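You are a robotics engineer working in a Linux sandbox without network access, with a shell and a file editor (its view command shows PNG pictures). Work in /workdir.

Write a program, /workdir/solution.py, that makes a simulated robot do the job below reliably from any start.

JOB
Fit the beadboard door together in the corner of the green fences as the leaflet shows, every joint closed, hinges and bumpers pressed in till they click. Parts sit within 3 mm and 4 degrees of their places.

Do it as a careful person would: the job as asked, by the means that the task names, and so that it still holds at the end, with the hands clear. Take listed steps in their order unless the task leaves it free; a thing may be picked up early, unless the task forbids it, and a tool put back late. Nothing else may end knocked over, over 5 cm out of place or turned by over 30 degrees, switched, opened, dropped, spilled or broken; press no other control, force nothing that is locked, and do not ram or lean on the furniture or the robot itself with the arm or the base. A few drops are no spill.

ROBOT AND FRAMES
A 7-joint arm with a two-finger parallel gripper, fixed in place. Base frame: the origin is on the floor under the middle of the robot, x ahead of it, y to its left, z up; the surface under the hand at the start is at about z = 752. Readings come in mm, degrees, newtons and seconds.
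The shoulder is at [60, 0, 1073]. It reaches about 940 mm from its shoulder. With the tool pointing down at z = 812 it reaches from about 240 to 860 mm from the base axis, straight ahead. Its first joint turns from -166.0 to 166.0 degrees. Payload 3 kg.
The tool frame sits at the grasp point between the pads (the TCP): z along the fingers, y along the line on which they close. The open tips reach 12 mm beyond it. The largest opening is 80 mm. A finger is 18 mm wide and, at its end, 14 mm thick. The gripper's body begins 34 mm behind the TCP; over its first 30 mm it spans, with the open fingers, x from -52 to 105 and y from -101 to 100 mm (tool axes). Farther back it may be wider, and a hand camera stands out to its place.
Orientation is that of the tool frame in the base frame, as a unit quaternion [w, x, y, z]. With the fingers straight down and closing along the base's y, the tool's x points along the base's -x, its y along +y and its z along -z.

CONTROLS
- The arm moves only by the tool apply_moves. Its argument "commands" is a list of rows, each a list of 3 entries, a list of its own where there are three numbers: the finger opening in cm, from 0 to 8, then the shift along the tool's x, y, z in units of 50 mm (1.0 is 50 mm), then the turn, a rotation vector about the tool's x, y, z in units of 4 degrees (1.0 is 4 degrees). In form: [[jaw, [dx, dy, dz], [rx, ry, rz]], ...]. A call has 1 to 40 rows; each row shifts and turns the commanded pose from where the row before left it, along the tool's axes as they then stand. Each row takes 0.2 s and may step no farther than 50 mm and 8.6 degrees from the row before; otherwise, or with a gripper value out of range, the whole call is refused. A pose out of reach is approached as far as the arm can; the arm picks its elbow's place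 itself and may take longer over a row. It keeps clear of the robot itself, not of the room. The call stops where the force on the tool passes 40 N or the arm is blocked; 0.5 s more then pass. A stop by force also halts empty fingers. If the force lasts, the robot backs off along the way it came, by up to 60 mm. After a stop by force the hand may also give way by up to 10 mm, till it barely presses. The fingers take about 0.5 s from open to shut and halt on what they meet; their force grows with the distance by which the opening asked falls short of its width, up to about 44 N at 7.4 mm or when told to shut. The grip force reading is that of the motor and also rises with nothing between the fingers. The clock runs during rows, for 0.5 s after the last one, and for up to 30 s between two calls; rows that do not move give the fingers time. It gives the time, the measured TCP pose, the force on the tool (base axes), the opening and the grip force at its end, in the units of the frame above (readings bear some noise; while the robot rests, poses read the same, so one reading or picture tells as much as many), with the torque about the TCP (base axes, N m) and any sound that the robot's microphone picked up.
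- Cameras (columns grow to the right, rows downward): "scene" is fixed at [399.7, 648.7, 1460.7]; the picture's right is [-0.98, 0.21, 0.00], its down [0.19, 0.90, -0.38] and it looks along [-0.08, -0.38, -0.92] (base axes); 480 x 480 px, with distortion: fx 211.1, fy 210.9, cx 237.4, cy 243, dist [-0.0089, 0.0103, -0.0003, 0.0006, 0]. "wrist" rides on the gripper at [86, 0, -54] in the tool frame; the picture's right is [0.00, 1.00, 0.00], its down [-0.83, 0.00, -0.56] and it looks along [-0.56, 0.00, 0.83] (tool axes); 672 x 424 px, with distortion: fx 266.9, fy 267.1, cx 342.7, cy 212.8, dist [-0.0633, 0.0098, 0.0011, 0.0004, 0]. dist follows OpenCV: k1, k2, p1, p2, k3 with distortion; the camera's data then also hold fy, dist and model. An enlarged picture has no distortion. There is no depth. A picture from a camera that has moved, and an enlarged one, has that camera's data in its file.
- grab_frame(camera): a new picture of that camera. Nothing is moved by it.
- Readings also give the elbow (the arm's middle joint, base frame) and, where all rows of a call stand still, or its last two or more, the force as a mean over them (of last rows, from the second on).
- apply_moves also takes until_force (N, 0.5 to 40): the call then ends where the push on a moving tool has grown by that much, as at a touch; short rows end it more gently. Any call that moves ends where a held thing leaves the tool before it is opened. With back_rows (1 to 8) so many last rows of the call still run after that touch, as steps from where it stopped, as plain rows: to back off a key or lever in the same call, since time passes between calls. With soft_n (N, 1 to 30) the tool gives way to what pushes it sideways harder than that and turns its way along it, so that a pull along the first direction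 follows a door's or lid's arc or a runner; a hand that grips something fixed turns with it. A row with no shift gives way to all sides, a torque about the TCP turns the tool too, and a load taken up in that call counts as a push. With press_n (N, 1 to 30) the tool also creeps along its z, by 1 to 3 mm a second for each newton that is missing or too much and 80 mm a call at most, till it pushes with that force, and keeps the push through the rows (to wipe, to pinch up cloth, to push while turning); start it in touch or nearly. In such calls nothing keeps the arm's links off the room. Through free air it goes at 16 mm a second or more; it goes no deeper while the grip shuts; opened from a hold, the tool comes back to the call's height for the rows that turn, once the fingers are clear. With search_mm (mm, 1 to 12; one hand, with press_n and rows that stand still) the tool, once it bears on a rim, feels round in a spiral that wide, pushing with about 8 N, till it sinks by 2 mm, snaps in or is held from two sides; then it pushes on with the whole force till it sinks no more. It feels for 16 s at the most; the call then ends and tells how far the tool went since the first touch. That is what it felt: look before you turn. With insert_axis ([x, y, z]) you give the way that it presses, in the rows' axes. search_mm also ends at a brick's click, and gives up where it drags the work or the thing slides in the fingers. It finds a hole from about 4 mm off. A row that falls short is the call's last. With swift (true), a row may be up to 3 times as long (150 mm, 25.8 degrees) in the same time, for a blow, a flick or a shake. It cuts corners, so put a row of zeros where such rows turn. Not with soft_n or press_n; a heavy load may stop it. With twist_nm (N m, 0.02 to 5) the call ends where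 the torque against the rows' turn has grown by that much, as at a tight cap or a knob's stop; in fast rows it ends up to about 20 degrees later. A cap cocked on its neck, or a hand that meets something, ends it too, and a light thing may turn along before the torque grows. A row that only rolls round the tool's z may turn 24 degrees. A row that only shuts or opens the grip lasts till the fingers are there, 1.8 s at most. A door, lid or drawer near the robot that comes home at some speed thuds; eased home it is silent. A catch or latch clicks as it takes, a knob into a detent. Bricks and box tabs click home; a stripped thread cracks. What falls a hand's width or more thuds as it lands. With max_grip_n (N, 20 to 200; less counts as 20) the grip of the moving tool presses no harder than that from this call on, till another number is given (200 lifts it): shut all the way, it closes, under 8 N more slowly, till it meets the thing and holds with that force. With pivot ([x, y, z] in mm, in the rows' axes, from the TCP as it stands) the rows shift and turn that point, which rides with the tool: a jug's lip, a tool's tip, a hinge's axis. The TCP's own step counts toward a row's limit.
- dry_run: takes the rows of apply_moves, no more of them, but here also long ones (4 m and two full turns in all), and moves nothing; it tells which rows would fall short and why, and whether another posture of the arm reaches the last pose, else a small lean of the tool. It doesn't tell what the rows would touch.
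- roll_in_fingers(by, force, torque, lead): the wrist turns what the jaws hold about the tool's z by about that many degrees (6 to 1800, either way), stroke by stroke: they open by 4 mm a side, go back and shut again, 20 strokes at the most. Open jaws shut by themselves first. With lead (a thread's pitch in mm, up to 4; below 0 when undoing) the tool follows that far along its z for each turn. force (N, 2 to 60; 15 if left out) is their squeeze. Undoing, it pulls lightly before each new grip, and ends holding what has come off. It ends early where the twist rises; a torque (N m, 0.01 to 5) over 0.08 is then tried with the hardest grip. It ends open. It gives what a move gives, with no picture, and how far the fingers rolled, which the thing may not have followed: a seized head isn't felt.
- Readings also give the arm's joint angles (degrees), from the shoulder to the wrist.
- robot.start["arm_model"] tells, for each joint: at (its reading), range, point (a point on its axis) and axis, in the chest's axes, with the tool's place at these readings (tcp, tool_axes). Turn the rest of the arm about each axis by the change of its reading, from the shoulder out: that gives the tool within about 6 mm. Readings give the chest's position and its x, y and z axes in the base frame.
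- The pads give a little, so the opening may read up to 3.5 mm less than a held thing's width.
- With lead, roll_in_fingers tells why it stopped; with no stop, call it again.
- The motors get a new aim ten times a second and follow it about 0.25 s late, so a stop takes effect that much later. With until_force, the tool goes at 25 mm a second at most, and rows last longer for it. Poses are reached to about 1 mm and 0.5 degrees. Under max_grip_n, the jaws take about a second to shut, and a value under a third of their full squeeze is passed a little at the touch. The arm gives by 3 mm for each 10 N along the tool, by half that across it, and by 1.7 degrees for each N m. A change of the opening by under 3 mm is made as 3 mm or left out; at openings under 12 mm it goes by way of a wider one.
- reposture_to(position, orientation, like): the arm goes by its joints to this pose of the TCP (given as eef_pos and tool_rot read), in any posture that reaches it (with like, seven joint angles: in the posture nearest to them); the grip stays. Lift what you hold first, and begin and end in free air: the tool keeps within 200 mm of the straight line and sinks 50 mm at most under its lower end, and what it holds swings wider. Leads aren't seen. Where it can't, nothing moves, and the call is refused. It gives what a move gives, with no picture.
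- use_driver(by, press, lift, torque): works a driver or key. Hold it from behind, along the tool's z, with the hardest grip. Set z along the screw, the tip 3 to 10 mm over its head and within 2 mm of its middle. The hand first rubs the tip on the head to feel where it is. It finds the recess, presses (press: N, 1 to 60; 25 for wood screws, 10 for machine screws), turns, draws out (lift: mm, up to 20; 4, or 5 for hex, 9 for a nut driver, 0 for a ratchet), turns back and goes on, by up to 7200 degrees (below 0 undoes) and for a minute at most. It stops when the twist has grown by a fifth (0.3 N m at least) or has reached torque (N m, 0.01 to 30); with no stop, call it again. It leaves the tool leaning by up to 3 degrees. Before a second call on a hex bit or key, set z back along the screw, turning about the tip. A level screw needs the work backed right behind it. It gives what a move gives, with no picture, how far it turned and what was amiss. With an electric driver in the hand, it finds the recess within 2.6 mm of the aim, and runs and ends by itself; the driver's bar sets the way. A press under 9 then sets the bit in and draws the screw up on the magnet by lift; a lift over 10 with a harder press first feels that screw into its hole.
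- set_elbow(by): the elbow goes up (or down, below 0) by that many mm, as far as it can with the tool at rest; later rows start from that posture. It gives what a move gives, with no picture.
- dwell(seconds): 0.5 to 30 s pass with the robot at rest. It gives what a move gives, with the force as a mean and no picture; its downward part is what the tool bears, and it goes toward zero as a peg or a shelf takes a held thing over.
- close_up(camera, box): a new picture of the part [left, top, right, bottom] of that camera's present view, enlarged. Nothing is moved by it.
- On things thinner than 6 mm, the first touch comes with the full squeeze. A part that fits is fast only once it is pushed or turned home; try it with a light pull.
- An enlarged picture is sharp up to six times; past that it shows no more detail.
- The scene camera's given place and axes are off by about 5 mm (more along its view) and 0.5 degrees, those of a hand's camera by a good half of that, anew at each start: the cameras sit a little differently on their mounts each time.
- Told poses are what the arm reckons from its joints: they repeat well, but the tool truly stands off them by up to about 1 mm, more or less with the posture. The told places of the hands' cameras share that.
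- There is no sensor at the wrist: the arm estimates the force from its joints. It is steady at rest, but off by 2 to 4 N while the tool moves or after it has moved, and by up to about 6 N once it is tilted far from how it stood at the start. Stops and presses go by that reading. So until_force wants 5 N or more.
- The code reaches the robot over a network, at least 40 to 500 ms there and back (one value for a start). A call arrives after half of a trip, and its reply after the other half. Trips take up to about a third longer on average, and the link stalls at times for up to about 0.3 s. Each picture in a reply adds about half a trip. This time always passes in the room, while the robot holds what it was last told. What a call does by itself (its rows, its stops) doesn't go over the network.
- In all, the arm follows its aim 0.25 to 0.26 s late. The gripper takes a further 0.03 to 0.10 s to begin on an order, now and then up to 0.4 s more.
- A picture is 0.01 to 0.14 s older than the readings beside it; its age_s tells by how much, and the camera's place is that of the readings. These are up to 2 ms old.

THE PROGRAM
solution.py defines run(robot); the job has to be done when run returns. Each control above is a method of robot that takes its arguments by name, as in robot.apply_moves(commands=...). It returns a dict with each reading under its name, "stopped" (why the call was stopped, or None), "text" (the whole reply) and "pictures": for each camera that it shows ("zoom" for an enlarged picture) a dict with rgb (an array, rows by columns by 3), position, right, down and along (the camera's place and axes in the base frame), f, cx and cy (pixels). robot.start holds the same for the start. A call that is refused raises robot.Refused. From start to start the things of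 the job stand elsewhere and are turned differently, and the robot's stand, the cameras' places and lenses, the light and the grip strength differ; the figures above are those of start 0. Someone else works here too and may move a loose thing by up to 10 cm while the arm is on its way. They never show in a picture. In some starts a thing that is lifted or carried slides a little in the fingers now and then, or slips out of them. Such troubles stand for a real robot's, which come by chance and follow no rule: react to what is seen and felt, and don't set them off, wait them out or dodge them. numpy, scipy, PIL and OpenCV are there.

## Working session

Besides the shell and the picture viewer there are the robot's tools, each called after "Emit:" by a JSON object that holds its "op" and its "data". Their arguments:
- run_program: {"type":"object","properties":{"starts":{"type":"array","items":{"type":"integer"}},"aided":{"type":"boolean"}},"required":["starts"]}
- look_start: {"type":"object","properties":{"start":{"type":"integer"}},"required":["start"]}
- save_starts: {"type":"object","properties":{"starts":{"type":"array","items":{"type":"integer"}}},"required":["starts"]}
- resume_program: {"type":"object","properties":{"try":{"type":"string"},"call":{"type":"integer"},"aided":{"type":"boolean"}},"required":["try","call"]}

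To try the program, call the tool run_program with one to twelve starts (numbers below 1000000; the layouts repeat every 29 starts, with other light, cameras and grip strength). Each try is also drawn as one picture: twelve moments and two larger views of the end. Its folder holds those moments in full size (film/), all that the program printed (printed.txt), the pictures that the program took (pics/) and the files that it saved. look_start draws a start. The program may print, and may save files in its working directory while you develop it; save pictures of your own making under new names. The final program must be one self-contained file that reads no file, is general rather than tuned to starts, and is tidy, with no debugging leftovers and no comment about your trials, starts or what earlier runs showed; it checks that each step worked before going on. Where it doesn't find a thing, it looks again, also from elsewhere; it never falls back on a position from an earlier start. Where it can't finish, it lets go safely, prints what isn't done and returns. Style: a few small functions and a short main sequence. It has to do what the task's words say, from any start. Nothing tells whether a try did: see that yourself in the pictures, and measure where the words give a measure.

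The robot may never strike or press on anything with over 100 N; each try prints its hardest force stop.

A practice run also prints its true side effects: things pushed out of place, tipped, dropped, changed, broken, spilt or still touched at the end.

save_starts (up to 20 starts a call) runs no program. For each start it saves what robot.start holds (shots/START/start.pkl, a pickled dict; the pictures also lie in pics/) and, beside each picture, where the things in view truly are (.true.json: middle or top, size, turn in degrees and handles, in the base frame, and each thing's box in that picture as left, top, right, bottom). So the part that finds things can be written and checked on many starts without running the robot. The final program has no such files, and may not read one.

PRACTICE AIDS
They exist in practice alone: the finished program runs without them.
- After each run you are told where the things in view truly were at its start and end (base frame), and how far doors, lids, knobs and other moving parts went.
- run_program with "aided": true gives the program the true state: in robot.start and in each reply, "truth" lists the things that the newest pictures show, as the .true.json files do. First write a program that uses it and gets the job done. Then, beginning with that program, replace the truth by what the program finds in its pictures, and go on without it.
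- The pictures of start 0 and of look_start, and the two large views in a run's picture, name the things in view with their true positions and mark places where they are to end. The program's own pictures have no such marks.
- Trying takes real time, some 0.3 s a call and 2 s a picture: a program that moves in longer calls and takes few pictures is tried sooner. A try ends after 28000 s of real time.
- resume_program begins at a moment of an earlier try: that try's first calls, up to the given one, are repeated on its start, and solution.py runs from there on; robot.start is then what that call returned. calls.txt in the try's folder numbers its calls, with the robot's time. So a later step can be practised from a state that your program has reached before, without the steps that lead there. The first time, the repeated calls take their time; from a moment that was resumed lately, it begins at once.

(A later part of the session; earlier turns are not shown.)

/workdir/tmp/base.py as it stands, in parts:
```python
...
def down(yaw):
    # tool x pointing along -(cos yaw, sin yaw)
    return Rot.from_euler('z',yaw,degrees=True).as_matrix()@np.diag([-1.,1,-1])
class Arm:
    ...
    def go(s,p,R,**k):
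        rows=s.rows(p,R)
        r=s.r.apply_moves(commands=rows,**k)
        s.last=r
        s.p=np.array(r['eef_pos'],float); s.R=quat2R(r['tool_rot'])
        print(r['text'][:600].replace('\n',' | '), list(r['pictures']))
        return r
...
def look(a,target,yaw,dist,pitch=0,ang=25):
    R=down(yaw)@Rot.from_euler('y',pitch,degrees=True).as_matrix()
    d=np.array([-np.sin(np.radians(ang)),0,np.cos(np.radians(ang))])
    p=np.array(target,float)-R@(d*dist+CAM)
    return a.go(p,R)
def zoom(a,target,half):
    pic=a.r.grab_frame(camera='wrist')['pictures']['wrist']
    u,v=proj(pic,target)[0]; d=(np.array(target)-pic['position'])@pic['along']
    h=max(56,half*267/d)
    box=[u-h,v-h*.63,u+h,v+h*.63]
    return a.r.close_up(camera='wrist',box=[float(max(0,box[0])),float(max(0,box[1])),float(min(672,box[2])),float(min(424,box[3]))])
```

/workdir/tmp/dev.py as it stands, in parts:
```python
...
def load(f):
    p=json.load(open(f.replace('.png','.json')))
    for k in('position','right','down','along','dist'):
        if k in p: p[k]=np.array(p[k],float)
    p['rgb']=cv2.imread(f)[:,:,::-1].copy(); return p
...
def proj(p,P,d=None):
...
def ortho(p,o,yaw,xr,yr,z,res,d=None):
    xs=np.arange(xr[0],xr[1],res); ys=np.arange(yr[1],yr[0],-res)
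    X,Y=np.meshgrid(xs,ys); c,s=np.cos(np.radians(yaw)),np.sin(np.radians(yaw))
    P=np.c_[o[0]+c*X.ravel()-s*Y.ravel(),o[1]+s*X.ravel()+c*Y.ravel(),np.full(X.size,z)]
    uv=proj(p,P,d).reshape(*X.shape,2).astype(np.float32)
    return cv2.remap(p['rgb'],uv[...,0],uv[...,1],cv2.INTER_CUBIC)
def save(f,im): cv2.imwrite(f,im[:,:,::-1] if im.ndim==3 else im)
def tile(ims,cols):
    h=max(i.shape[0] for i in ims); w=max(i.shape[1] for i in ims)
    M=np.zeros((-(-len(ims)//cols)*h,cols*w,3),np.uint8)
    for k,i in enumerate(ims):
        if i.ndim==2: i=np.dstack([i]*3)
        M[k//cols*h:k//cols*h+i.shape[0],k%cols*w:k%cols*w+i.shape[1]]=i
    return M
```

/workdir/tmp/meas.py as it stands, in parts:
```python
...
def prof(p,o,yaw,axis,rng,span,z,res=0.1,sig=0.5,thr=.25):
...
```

View /workdir/tmp/m1.png

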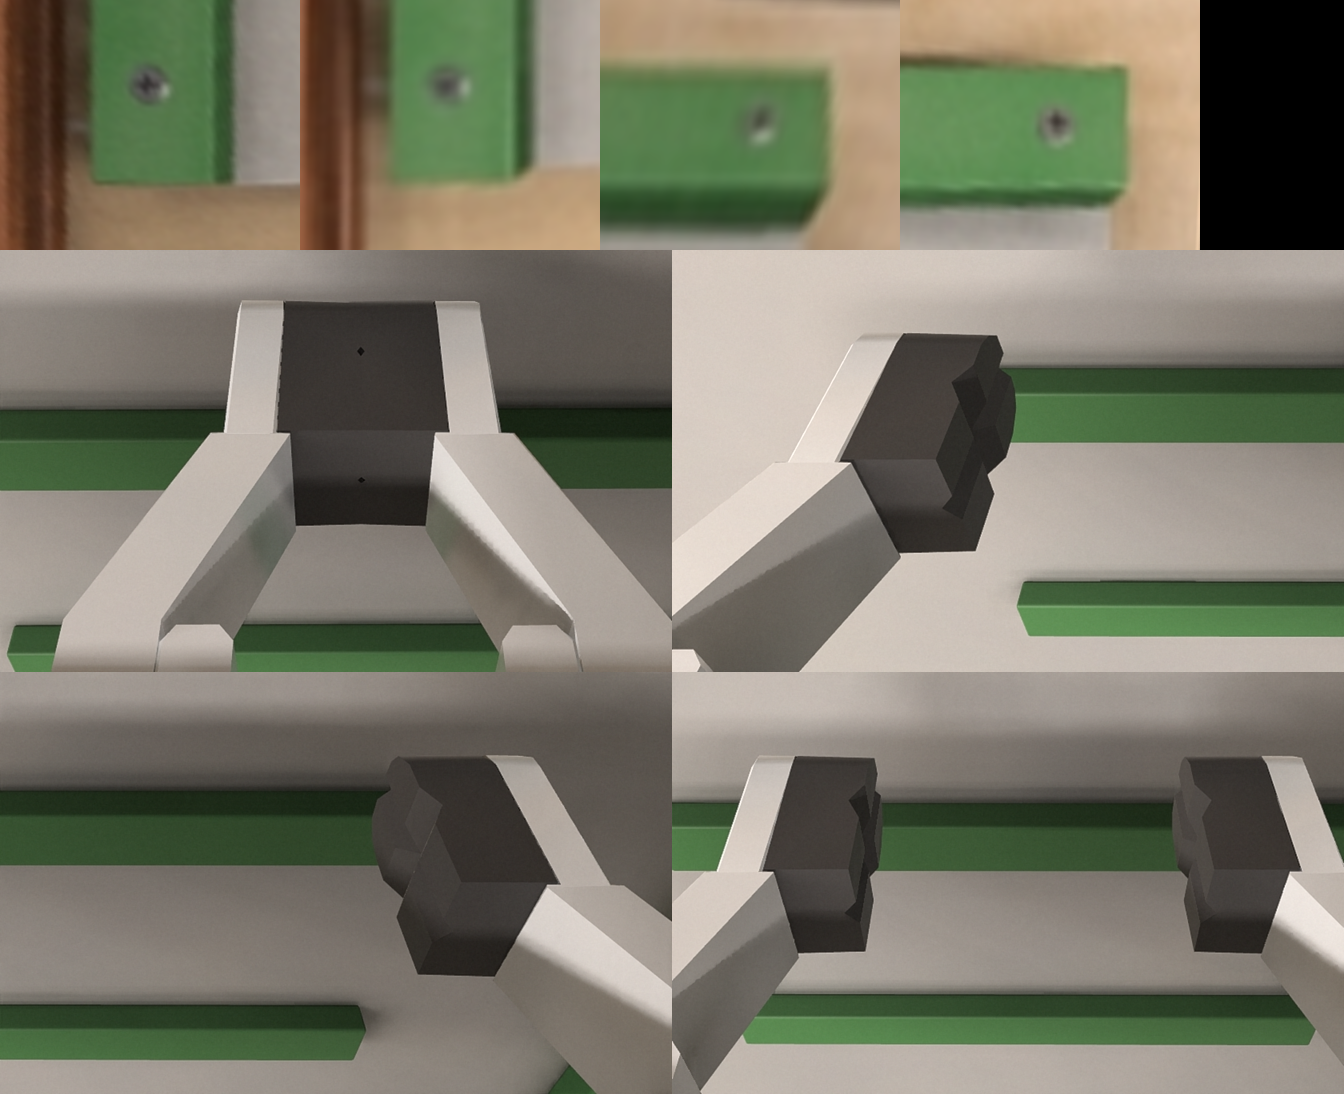

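```bash
cd /workdir; cat >> tmp/dev.py <<'E'
def grid(im,xr,yr,res,step):
    im=im.copy()
    for x in np.arange(np.ceil(xr[0]/step)*step,xr[1],step):
        u=int(round((x-xr[0])/res)); im[::4,min(u,im.shape[1]-1)]=(0,255,255); cv2.putText(im,'%g'%x,(u+1,10),0,.33,(255,255,0))
    for y in np.arange(np.ceil(yr[0]/step)*step,yr[1],step):
        v=int(round((yr[1]-y)/res)); im[min(v,im.shape[0]-1),::4]=(0,255,255); cv2.putText(im,'%g'%y,(0,v-1),0,.33,(255,255,0))
    return im
E
python3 - <<'E'
import sys; sys.path.insert(0,'/workdir/tmp')
from meas import *
zs=[load(f) for f in sorted(glob.glob('/workdir/runs/005_start0/pics/*zoom.png'))[4:]]
ws=[load(f) for f in sorted(glob.glob('/workdir/runs/005_start0/pics/*wrist.png'))[2:]]
def circles(p,o,yaw,c,r,z=759):
    res=.1; h=r+3
    im=ortho(p,o,yaw,(c[0]-h,c[0]+h),(c[1]-h,c[1]+h),z,res,D).astype(np.float32).sum(2)
    im=cv2.GaussianBlur(im,(0,0),2)
    ang=np.linspace(0,2*np.pi,60,endpoint=False); rr=np.arange(r-2.5,r+2.5,.05)
    v=cv2.remap(im,((h+np.cos(ang)[:,None]*rr)/res).astype(np.float32),((h-np.sin(ang)[:,None]*rr)/res).astype(np.float32),1)
    k=np.gradient(v,axis=1).argmax(1); P=np.c_[np.cos(ang),np.sin(ang)]*rr[k][:,None]+c
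    s=least_squares(lambda x:np.linalg.norm(P-x[:2],axis=1)-x[2],[*c,r],loss='cauchy',f_scale=.1); return s.x.round(2)
o=[286,387];yaw=-45
print('hstile x',prof(zs[0],o,yaw,'x',(-35,45),(-20,20),759,thr=.1),prof(zs[1],o,yaw,'x',(-35,50),(40,45),759,thr=.1),'y',prof(zs[0],o,yaw,'y',(120,140),(-20,20),759),prof(zs[0],o,yaw,'y',(-140,-120),(-20,20),759))
for c,r in(((-4,74),17.5),((5,97),4),((5,51),4),((-4,-74),17.5),((5,-97),4),((5,-51),4)): print(circles(zs[0],o,yaw,np.array(c,float),r), circles(zs[1],o,yaw,np.array(c,float),r) if c[1]>0 else '')
o=[625,96];yaw=138
print('cstile',prof(zs[7],o,yaw,'x',(-35,45),(-20,20),759,thr=.1),prof(zs[7],o,yaw,'y',(120,140),(-20,20),759),prof(zs[7],o,yaw,'y',(-140,-120),(-20,20),759))
for c,r in(((-13,115),2.6),((-13,-115),2.6)): print(circles(zs[7],o,yaw,np.array(c,float),r))
o=[195,455];yaw=-44
print('rail',prof(zs[2],o,yaw,'x',(-35,45),(-20,20),759,thr=.1),prof(zs[2],o,yaw,'y',(80,105),(-20,20),759,thr=.1),prof(zs[2],o,yaw,'y',(-105,-80),(-20,20),759,thr=.1))
ims=[]
for p,o,yaw,xr,yr,z,res in((zs[0],[286,387],45,(-140,140),(-35,45),759,.25),(zs[7],[625,96],228,(-140,140),(-35,45),759,.25),(zs[3],[195,455],46,(30,110),(-35,45),759,.15),(zs[6],[332,691],50,(-110,-50),(-30,30),752.5,.12)):
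    ims.append(grid(ortho(p,o,yaw,xr,yr,z,res,D),xr,yr,res,10))
save('tmp/m1.png',np.vstack([ims[0],ims[1],np.pad(tile(ims[2:],2),((0,0),(0,1120-2*534),(0,0)))]))
E
```

```text
hstile x ('s-0.72', [-27.1, 26.7, 29.5, 32.4, 33.8, 36.2, 44.3]) ('s-0.72', [-33.1, -27.8, 26.3, 29.0, 32.1, 33.4, 36.0, 45.0, 49.3]) y ('s0.83', [130.1]) ('s-0.85', [-129.2])
[-5.72 75.22 17.49] [-5.68 75.08 17.55]
[ 6.43 97.67  3.62] [ 5.01 97.63  3.15]
[ 5.6  51.01  4.6 ] [ 5.33 50.98  3.9 ]
[ -3.72 -74.55  17.49] 
[  2.57 -98.44   4.26] 
[  3.79 -50.95   2.64] 
cstile ('s-0.73', [-27.1, 26.5, 29.7, 32.8, 36.5]) ('s0.87', [128.2]) ('s-0.82', [-131.2])
[-15.24 116.65   3.33]
[ -12.45 -113.18    2.76]
rail ('s-0.74', [-31.0, -27.6, 26.5, 29.2, 32.3, 33.6, 36.2]) ('s0.60', [90.7, 87.3, 85.8]) ('s-0.60', [-85.2, -89.7, -101.2])
```

View /workdir/tmp/m1.png

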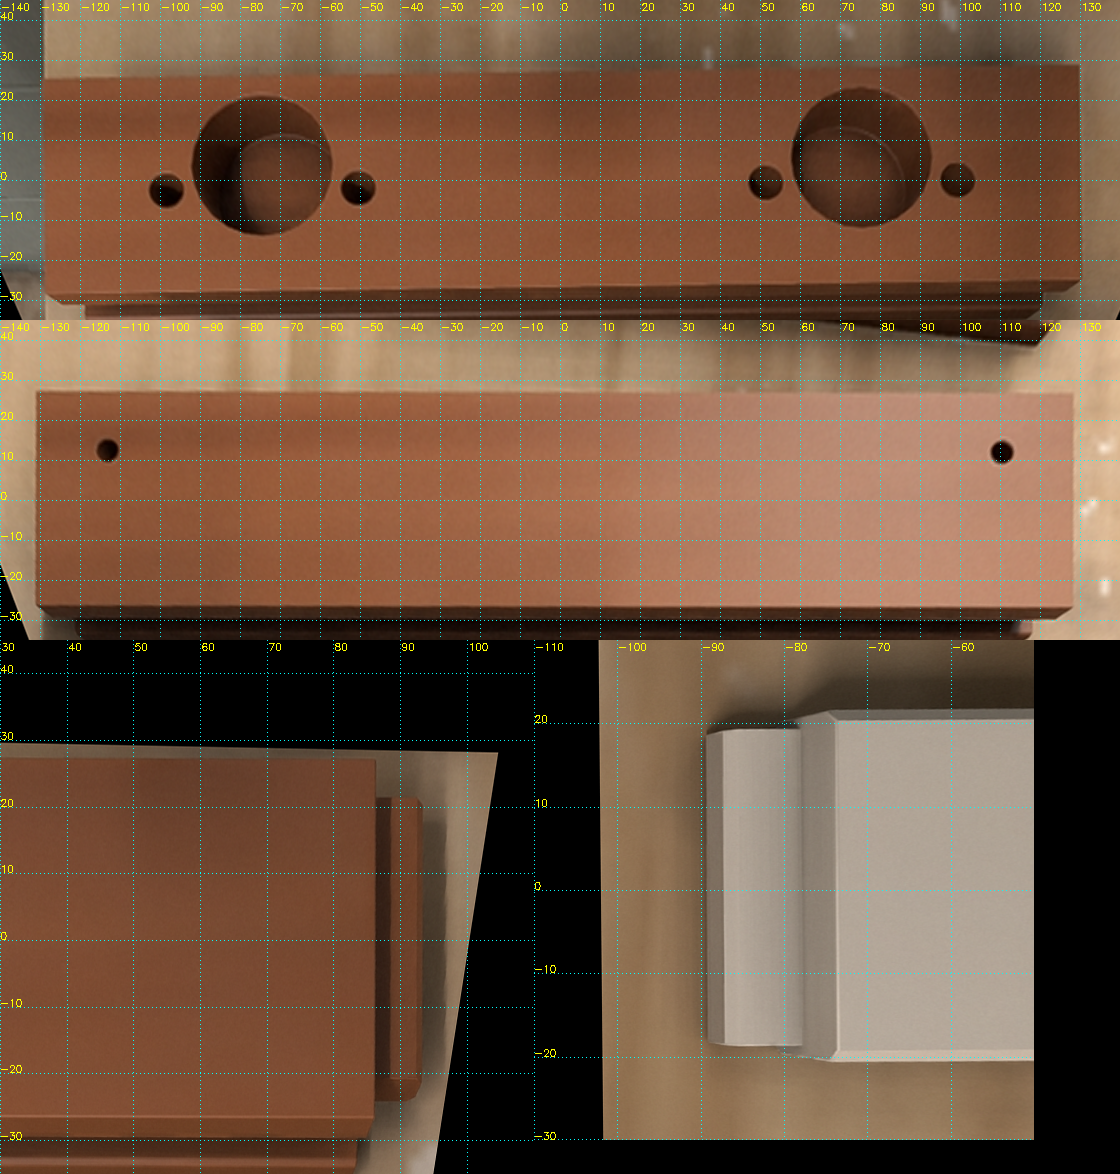

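```bash
cd /workdir; sed -i 's/^        print(r\[.text.\].*$//' tmp/base.py; cat tmp/base.py > solution.py; cat >> solution.py <<'E'
def run(robot):
    a=Arm(robot)
    a.go([450,200,950],down(0))
    for t,half in (([837,89,752],55),([897,18,746],20)):
        for yaw,pitch,dist,ang in ((0,30,170,28),(25,-15,170,40),(-64,-10,170,40),(-90,-10,170,40),(90,-10,170,40),(116,-10,170,40)):
            look(a,t,yaw,dist,pitch=pitch,ang=ang); robot.dwell(seconds=.5); zoom(a,t,half)
        a.go([600,100,900],down(0))
E
```

```text
(no output)
```

Emit:
{"op": "run_program", "data": {"starts": [0], "aided": true}}

```text
start 0: the program ran to its end; ended at 55 s after 51 calls; force stops 0; side effects: none; picture: runs/008_start0/film.png
truly, at the start (base frame, mm): hinge stile middle [286.0, 387.0, 749.0], turned -45.0 degrees; closing stile middle [625.0, 96.0, 749.0], turned 138.0 degrees; door rail middle [195.0, 455.0, 749.0], turned -44.0 degrees; door rail middle [659.0, -7.0, 749.0], turned 131.0 degrees; beadboard slat middle [175.0, 625.0, 746.0], turned -148.0 degrees; beadboard slat middle [725.0, -64.0, 746.0], turned -40.0 degrees; beadboard slat middle [332.0, 691.0, 746.0], turned 140.0 degrees; beadboard slat middle [-7.0, 600.0, 746.0], turned -44.0 degrees; press-in hinge middle [826.0, -149.0, 758.0], turned -141.0 degrees; press-in hinge middle [837.0, 89.0, 758.0], turned -154.0 degrees; door bumper middle [795.0, -215.0, 746.0], turned 113.0 degrees; door leaflet middle [690.0, 557.0, 873.0], turned -56.0 degrees
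truly, at the end (base frame, mm): hinge stile middle [286.0, 387.0, 749.0], turned -45.0 degrees; closing stile middle [625.0, 96.0, 749.0], turned 138.0 degrees; door rail middle [195.0, 455.0, 749.0], turned -44.0 degrees; door rail middle [659.0, -7.0, 749.0], turned 131.0 degrees; beadboard slat middle [175.0, 625.0, 746.0], turned -148.0 degrees; beadboard slat middle [725.0, -64.0, 746.0], turned -40.0 degrees; beadboard slat middle [332.0, 691.0, 746.0], turned 140.0 degrees; beadboard slat middle [-7.0, 600.0, 746.0], turned -44.0 degrees; press-in hinge middle [826.0, -149.0, 758.0], turned -141.0 degrees; press-in hinge middle [837.0, 89.0, 758.0], turned -154.0 degrees; door bumper middle [897.0, 18.0, 746.0], turned 2.0 degrees; door bumper middle [795.0, -215.0, 746.0], turned 113.0 degrees; bumper holder middle [741.0, -147.0, 748.0], turned 45.0 degrees
```

```bash
cd /workdir; python3 - <<'E'
import sys; sys.path.insert(0,'/workdir/tmp')
from meas import *
zs=[load(f) for f in sorted(glob.glob('/workdir/runs/008_start0/pics/*zoom.png'))]
save('tmp/m1.png',tile([z['rgb'] for z in zs[:6]],2))
save('tmp/m2.png',tile([z['rgb'][100:330,200:470] for z in zs[6:]],3))
E
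```

```text
(no output)
```

View /workdir/tmp/m1.png

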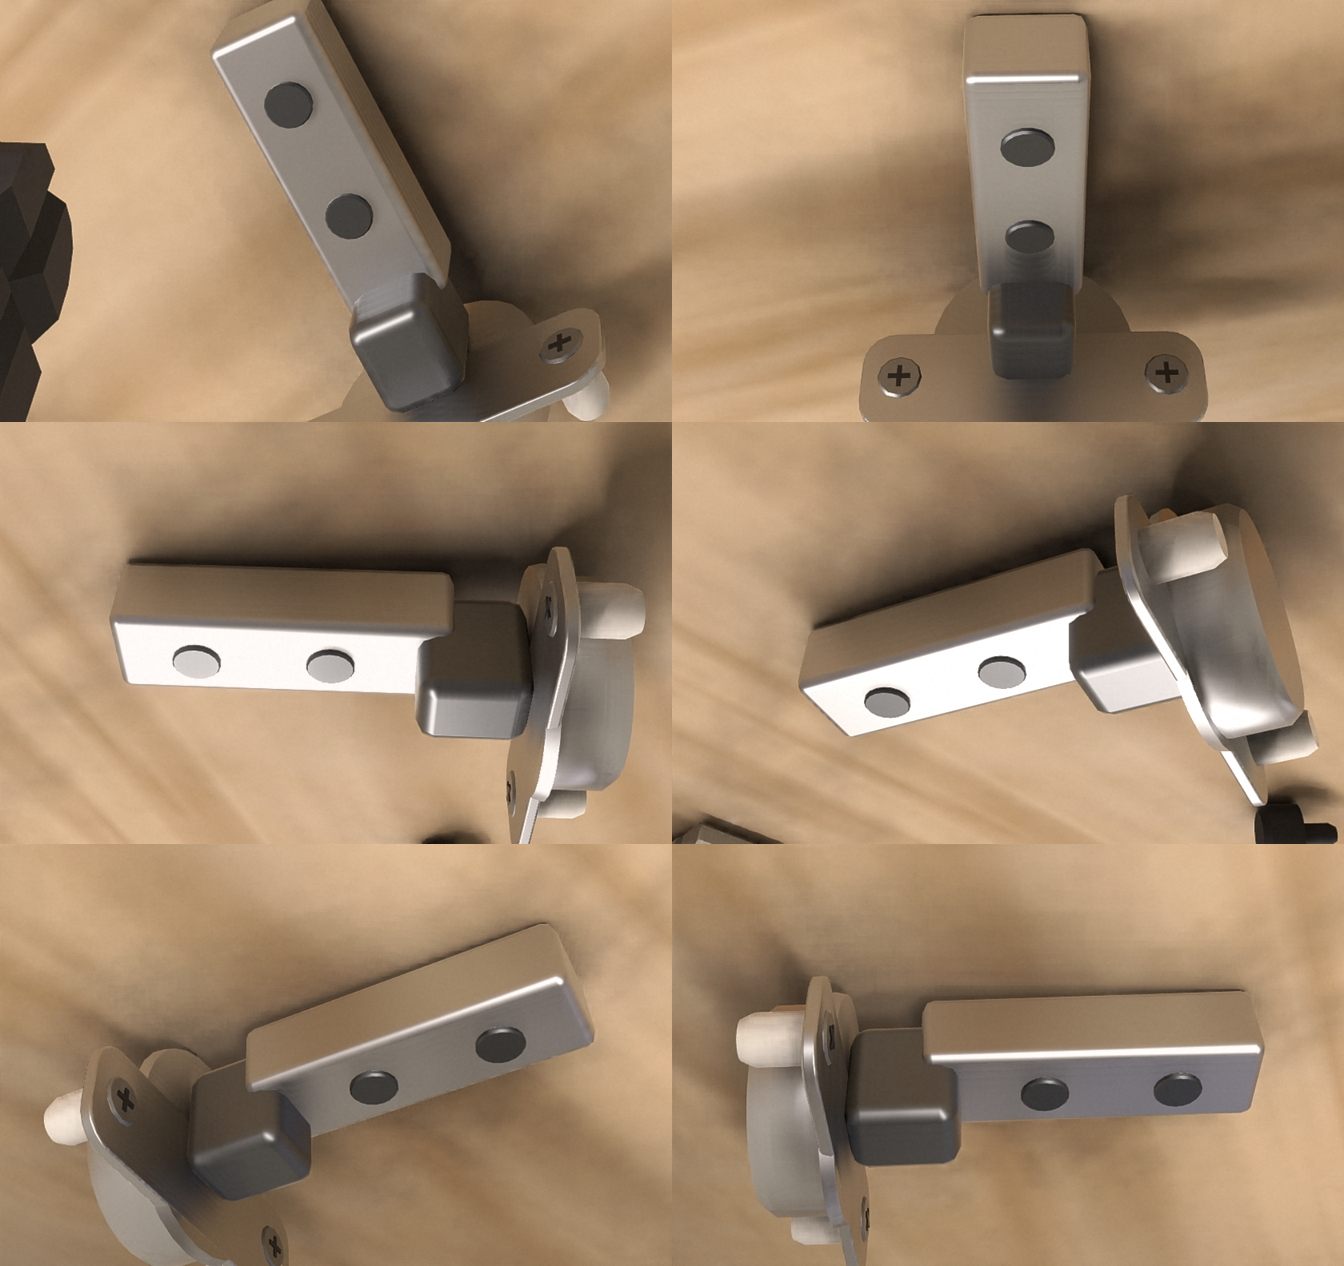

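View /workdir/tmp/m2.png

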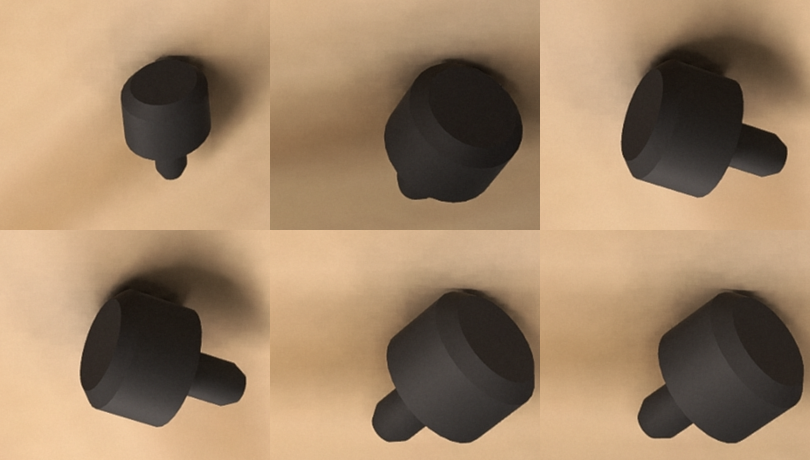

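```bash
cd /workdir; cat > tmp/hm.py <<'E'
import sys; sys.path.insert(0,'/workdir/tmp')
from meas import *
zs=[load(f) for f in sorted(glob.glob('/workdir/runs/008_start0/pics/*zoom.png'))]
def tri(obs):
    r=least_squares(lambda X:np.concatenate([proj(zs[i],X,D)[0]-uv for i,uv in obs.items()]),[837,89,750]); return r.x,np.abs(r.fun).max()
F=dict(A={0:(288,105),1:(355,148),2:(196,240),3:(215,281),4:(500,201),5:(505,246)},B={0:(349,216),1:(357,237),2:(330,244),3:(329,251),4:(374,244),5:(372,251)},
 SR={1:(494,372),0:(559,343),2:(549,184),4:(272,402)},SL={1:(227,375),2:(510,371),4:(124,254),5:(158,191)},
 t1={0:(215,55),1:(295,79),2:(126,260),4:(559,134),5:(589,203)},t2={1:(412,78),2:(114,197),4:(592,195),5:(578,266)},
 k1={0:(355,337),2:(420,311),4:(270,290)},k2={0:(427,303),2:(425,268),4:(308,326)},
 dR={2:(643,190),3:(548,116),0:(592,410)},dL={4:(50,277),5:(68,196),3:(640,311)})
P={k:tri(v) for k,v in F.items()}
zc=P['A'][0]-P['B'][0]; zc/=np.linalg.norm(zc); yc=P['SR'][0]-P['SL'][0]; yc-=zc*(yc@zc); yc/=np.linalg.norm(yc); xc=np.cross(yc,zc)
if xc[2]<0: xc=-xc; yc=-yc
R=np.c_[xc,yc,zc]; o=(P['SR'][0]+P['SL'][0])/2-6*xc-2.5*zc
if __name__=='__main__':
    print(R.round(3),o)
    for k,(X,e) in P.items(): print(k,X.round(1),((X-o)@R).round(1),round(e,1))
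E
python3 tmp/hm.py
```

```text
[[-0.038 -0.445 -0.895]
 [-0.02   0.896 -0.444]
 [ 0.999  0.001 -0.043]] [863.62679918 103.47577443 759.28859794]
A [813.8  78.9 755.9] [-1.   0.1 55.7] 3.3
B [833.4  88.6 756.9] [-1.   0.1 33.8] 3.3
SR [850.7 123.9 765.2] [ 6.  24.   2.2] 1.5
SL [871.6  80.6 765.1] [  6.  -24.    2.8] 3.6
t1 [805.9  66.2 753.6] [-2.7 -7.7 68.5] 6.2
t2 [798.6  80.2 753.8] [-2.5  8.  68.8] 5.8
k1 [849.6  90.1 765.3] [ 6.8 -5.8 18.3] 5.1
k2 [843.9 101.2 765.3] [ 6.8  6.7 18.5] 9.2
dR [862.  129.6 767. ] [  7.3  24.2 -10.5] 1.9
dL [883.1  85.1 766.2] [  6.6 -25.1  -9.6] 2.0
```

```bash
mkdir -p /workdir/src; cd /workdir; cat > tmp/jig0.py <<'E'
import sys; sys.path.insert(0,'/workdir/tmp')
from dev import *
GREEN=[(-24,324,0,24),(-24,0,-290,0),(60,218,-102,-86),(60,218,-186,-170)]
def greenness(im):
    im=im.astype(np.float32)+8
    return np.clip((im[...,1]-np.maximum(im[...,0],im[...,2]))/im[...,1]/0.15,0,1)
def find(p,res=5):
    g=greenness(ortho(p,[0,0],0,(-300,1200),(-800,1000),758,res))
    best=(-1,)
    h=48
    Y,X=np.mgrid[h:-h-1:-1,-h:h+1]*res
    for yaw in range(-180,180,2):
        c,s=np.cos(np.radians(yaw)),np.sin(np.radians(yaw))
        x=c*X+s*Y+150; y=-s*X+c*Y-133
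        pos=sum((x>=a)&(x<=b)&(y>=cc)&(y<=d) for a,b,cc,d in GREEN)>0
        neg=(x>-24)&(x<324)&(y>-290)&(y<24)&~pos
        T=(pos/pos.sum()-neg/neg.sum()).astype(np.float32)
        r=cv2.filter2D(g,-1,T,borderType=cv2.BORDER_CONSTANT); _,m,_,(u,v)=cv2.minMaxLoc(r)
        if m>best[0]:
            cx,cy=-300+u*res,1000-v*res
            best=(m,cx-c*150-s*133,cy-s*150+c*133,yaw)
    return np.round(best,2)
if __name__=='__main__':
    out={}
    for s in range(29):
        d=pickle.load(open(f'/workdir/shots/{s}/start.pkl','rb'))
        a,b=find(d['pictures']['scene']),find(d['pictures']['wrist'])
        print(s,a,b); out[s]=(a if a[0]>b[0]+.1 else b)[1:].tolist()
    json.dump(out,open('/workdir/tmp/jigs0.json','w'))
E
time python3 tmp/jig0.py
```

```text
0 [  0.94 466.47 465.29 -46.  ] [  0.92 476.47 475.29 -46.  ]
1 [  0.93 369.49 579.87 -44.  ] [ 5.1000e-01  3.7147e+02  5.7529e+02 -4.6000e+01]
2 [  0.91 481.47 465.29 -46.  ] [  0.49 471.47 470.29 -46.  ]
3 [  0.89 446.47 565.29 -46.  ] [  0.94 436.47 575.29 -46.  ]
4 [  0.94 441.47 500.29 -46.  ] [  0.67 441.47 505.29 -46.  ]
5 [  0.87 411.47 600.29 -46.  ] [  0.94 404.49 604.87 -44.  ]
6 [  0.95 366.47 570.29 -46.  ] [  0.94 366.47 575.29 -46.  ]
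7 [  0.9  359.49 574.87 -44.  ] [  0.8  361.47 575.29 -46.  ]
8 [  0.93 459.49 544.87 -44.  ] [  0.93 476.47 540.29 -46.  ]
9 [  0.89 504.49 504.87 -44.  ] [ 5.1000e-01  5.1147e+02  4.9529e+02 -4.6000e+01]
10 [  0.84 459.49 464.87 -44.  ] [  0.57 471.47 475.29 -46.  ]
11 [  0.95 713.   205.   -90.  ] [  0.96 713.   195.   -90.  ]
12 [  0.94 364.49 574.87 -44.  ] [  0.86 366.47 575.29 -46.  ]
13 [  0.87 436.47 490.29 -46.  ] [  0.8  436.47 500.29 -46.  ]
14 [  0.91 431.47 645.29 -46.  ] [ 5.2000e-01  4.4147e+02  6.5029e+02 -4.6000e+01]
15 [  0.83 436.47 500.29 -46.  ] [  0.78 434.49 499.87 -44.  ]
16 [  0.9  406.47 615.29 -46.  ] [ 4.8000e-01  4.0647e+02  6.0529e+02 -4.6000e+01]
17 [  0.9  446.47 560.29 -46.  ] [  0.92 436.47 575.29 -46.  ]
18 [  0.92 476.47 530.29 -46.  ] [  0.76 476.47 535.29 -46.  ]
19 [  0.93 459.49 464.87 -44.  ] [  0.76 471.47 465.29 -46.  ]
20 [  0.83 376.47 560.29 -46.  ] [ 2.5000e-01  4.1147e+02  5.2529e+02 -4.6000e+01]
21 [  0.86 359.49 554.87 -44.  ] [ 4.5000e-01  3.7147e+02  5.7029e+02 -4.6000e+01]
22 [  0.93 663.   205.   -90.  ] [  0.96 663.   200.   -90.  ]
23 [  0.85 351.47 575.29 -46.  ] [  0.73 366.47 575.29 -46.  ]
24 [  0.93 506.47 510.29 -46.  ] [  0.94 506.47 505.29 -46.  ]
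25 [  0.95 434.49 564.87 -44.  ] [  0.95 436.47 575.29 -46.  ]
26 [  0.92 436.47 575.29 -46.  ] [ 3.1000e-01  4.6949e+02  5.2987e+02 -4.4000e+01]
27 [  0.91 441.47 650.29 -46.  ] [ 4.8000e-01  4.3647e+02  6.4029e+02 -4.6000e+01]
28 [  0.92 429.49 514.87 -44.  ] [  0.87 441.47 505.29 -46.  ]
real	0m39.579s
user	0m39.350s
sys	0m0.271s
```

```bash
cd /workdir; cat > tmp/lay.py <<'E'
import sys; sys.path.insert(0,'/workdir/tmp')
from dev import *
J=json.load(open('/workdir/tmp/jigs0.json'))
ims=[];allp={}
for s in range(29):
    t=json.load(open(f'/workdir/shots/{s}/pics/000_scene.true.json'))['things']+json.load(open(f'/workdir/shots/{s}/pics/000_wrist.true.json'))['things']
    x0,y0,yaw=J[str(s)]; yaw=round(yaw/45)*45
    Rj=Rot.from_euler('z',-yaw,degrees=True).as_matrix()[:2,:2]
    im=np.full((250,400,3),255,np.uint8)
    px=lambda P:np.int32(np.c_[(np.atleast_2d(P)[:,0]+600)/3.6,(480-np.atleast_2d(P)[:,1])/3.6]*16)
    cv2.polylines(im,[px([[-24,24],[324,24],[324,-290],[-24,-290]])],True,(0,150,0),1,16,4)
    sh=Rj@([60-x0,-y0]); cv2.circle(im,tuple(px(sh)[0]),int(799/3.6*16),(200,200,200),1,16,4)
    for o in t:
        c=Rj@(np.array(o['centre'][:2])-[x0,y0]); a=np.radians(o['yaw']-yaw); w,l=o['size'][:2]
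        if 'hinge' in o['name'] and 'press' in o['name']: w,l=81,62
        R=np.array([[np.cos(a),-np.sin(a)],[np.sin(a),np.cos(a)]])
        P=c+np.array([[w,l],[-w,l],[-w,-l],[w,-l]])/2@R.T
        col=dict(h=(200,0,0),c=(200,0,200),d=(150,80,0),b=(0,0,255),p=(0,0,0))[o['name'][0]]
        cv2.polylines(im,[px(P)],True,col,1,16,4); cv2.line(im,tuple(px(c)[0]),tuple(px(c+R[:,0]*w/2)[0]),col,1,16,4)
        allp.setdefault(o['name'],[]).append([*c,(o['yaw']-yaw+180)%360-180])
    cv2.putText(im,str(s),(5,20),0,.6,(0,0,0)); ims.append(im)
    allp.setdefault('shoulder',[]).append([*sh,0])
save('/workdir/tmp/m1.png',tile(ims,5))
for k,v in allp.items(): print(k,np.min(v,0).round(),np.max(v,0).round())
E
python3 tmp/lay.py
```

```text
hinge stile [-130. -197. -173.] [-72.  -8. 172.]
closing stile [ 297. -182. -180.] [403.  86. 179.]
door rail [-214. -219. -180.] [494. 131. 179.]
beadboard slat [-430. -284. -175.] [704. 147. 177.]
press-in hinge [ 265. -261. -175.] [713. 163. 173.]
door bumper [ 311. -318. -173.] [746. 160. 178.]
door leaflet [ 53. 209. -11.] [ 93. 218.   0.]
shoulder [  31. -730.    0.] [ 201. -603.    0.]
bumper holder [ 608. -253.   90.] [ 632. -227.   90.]
```

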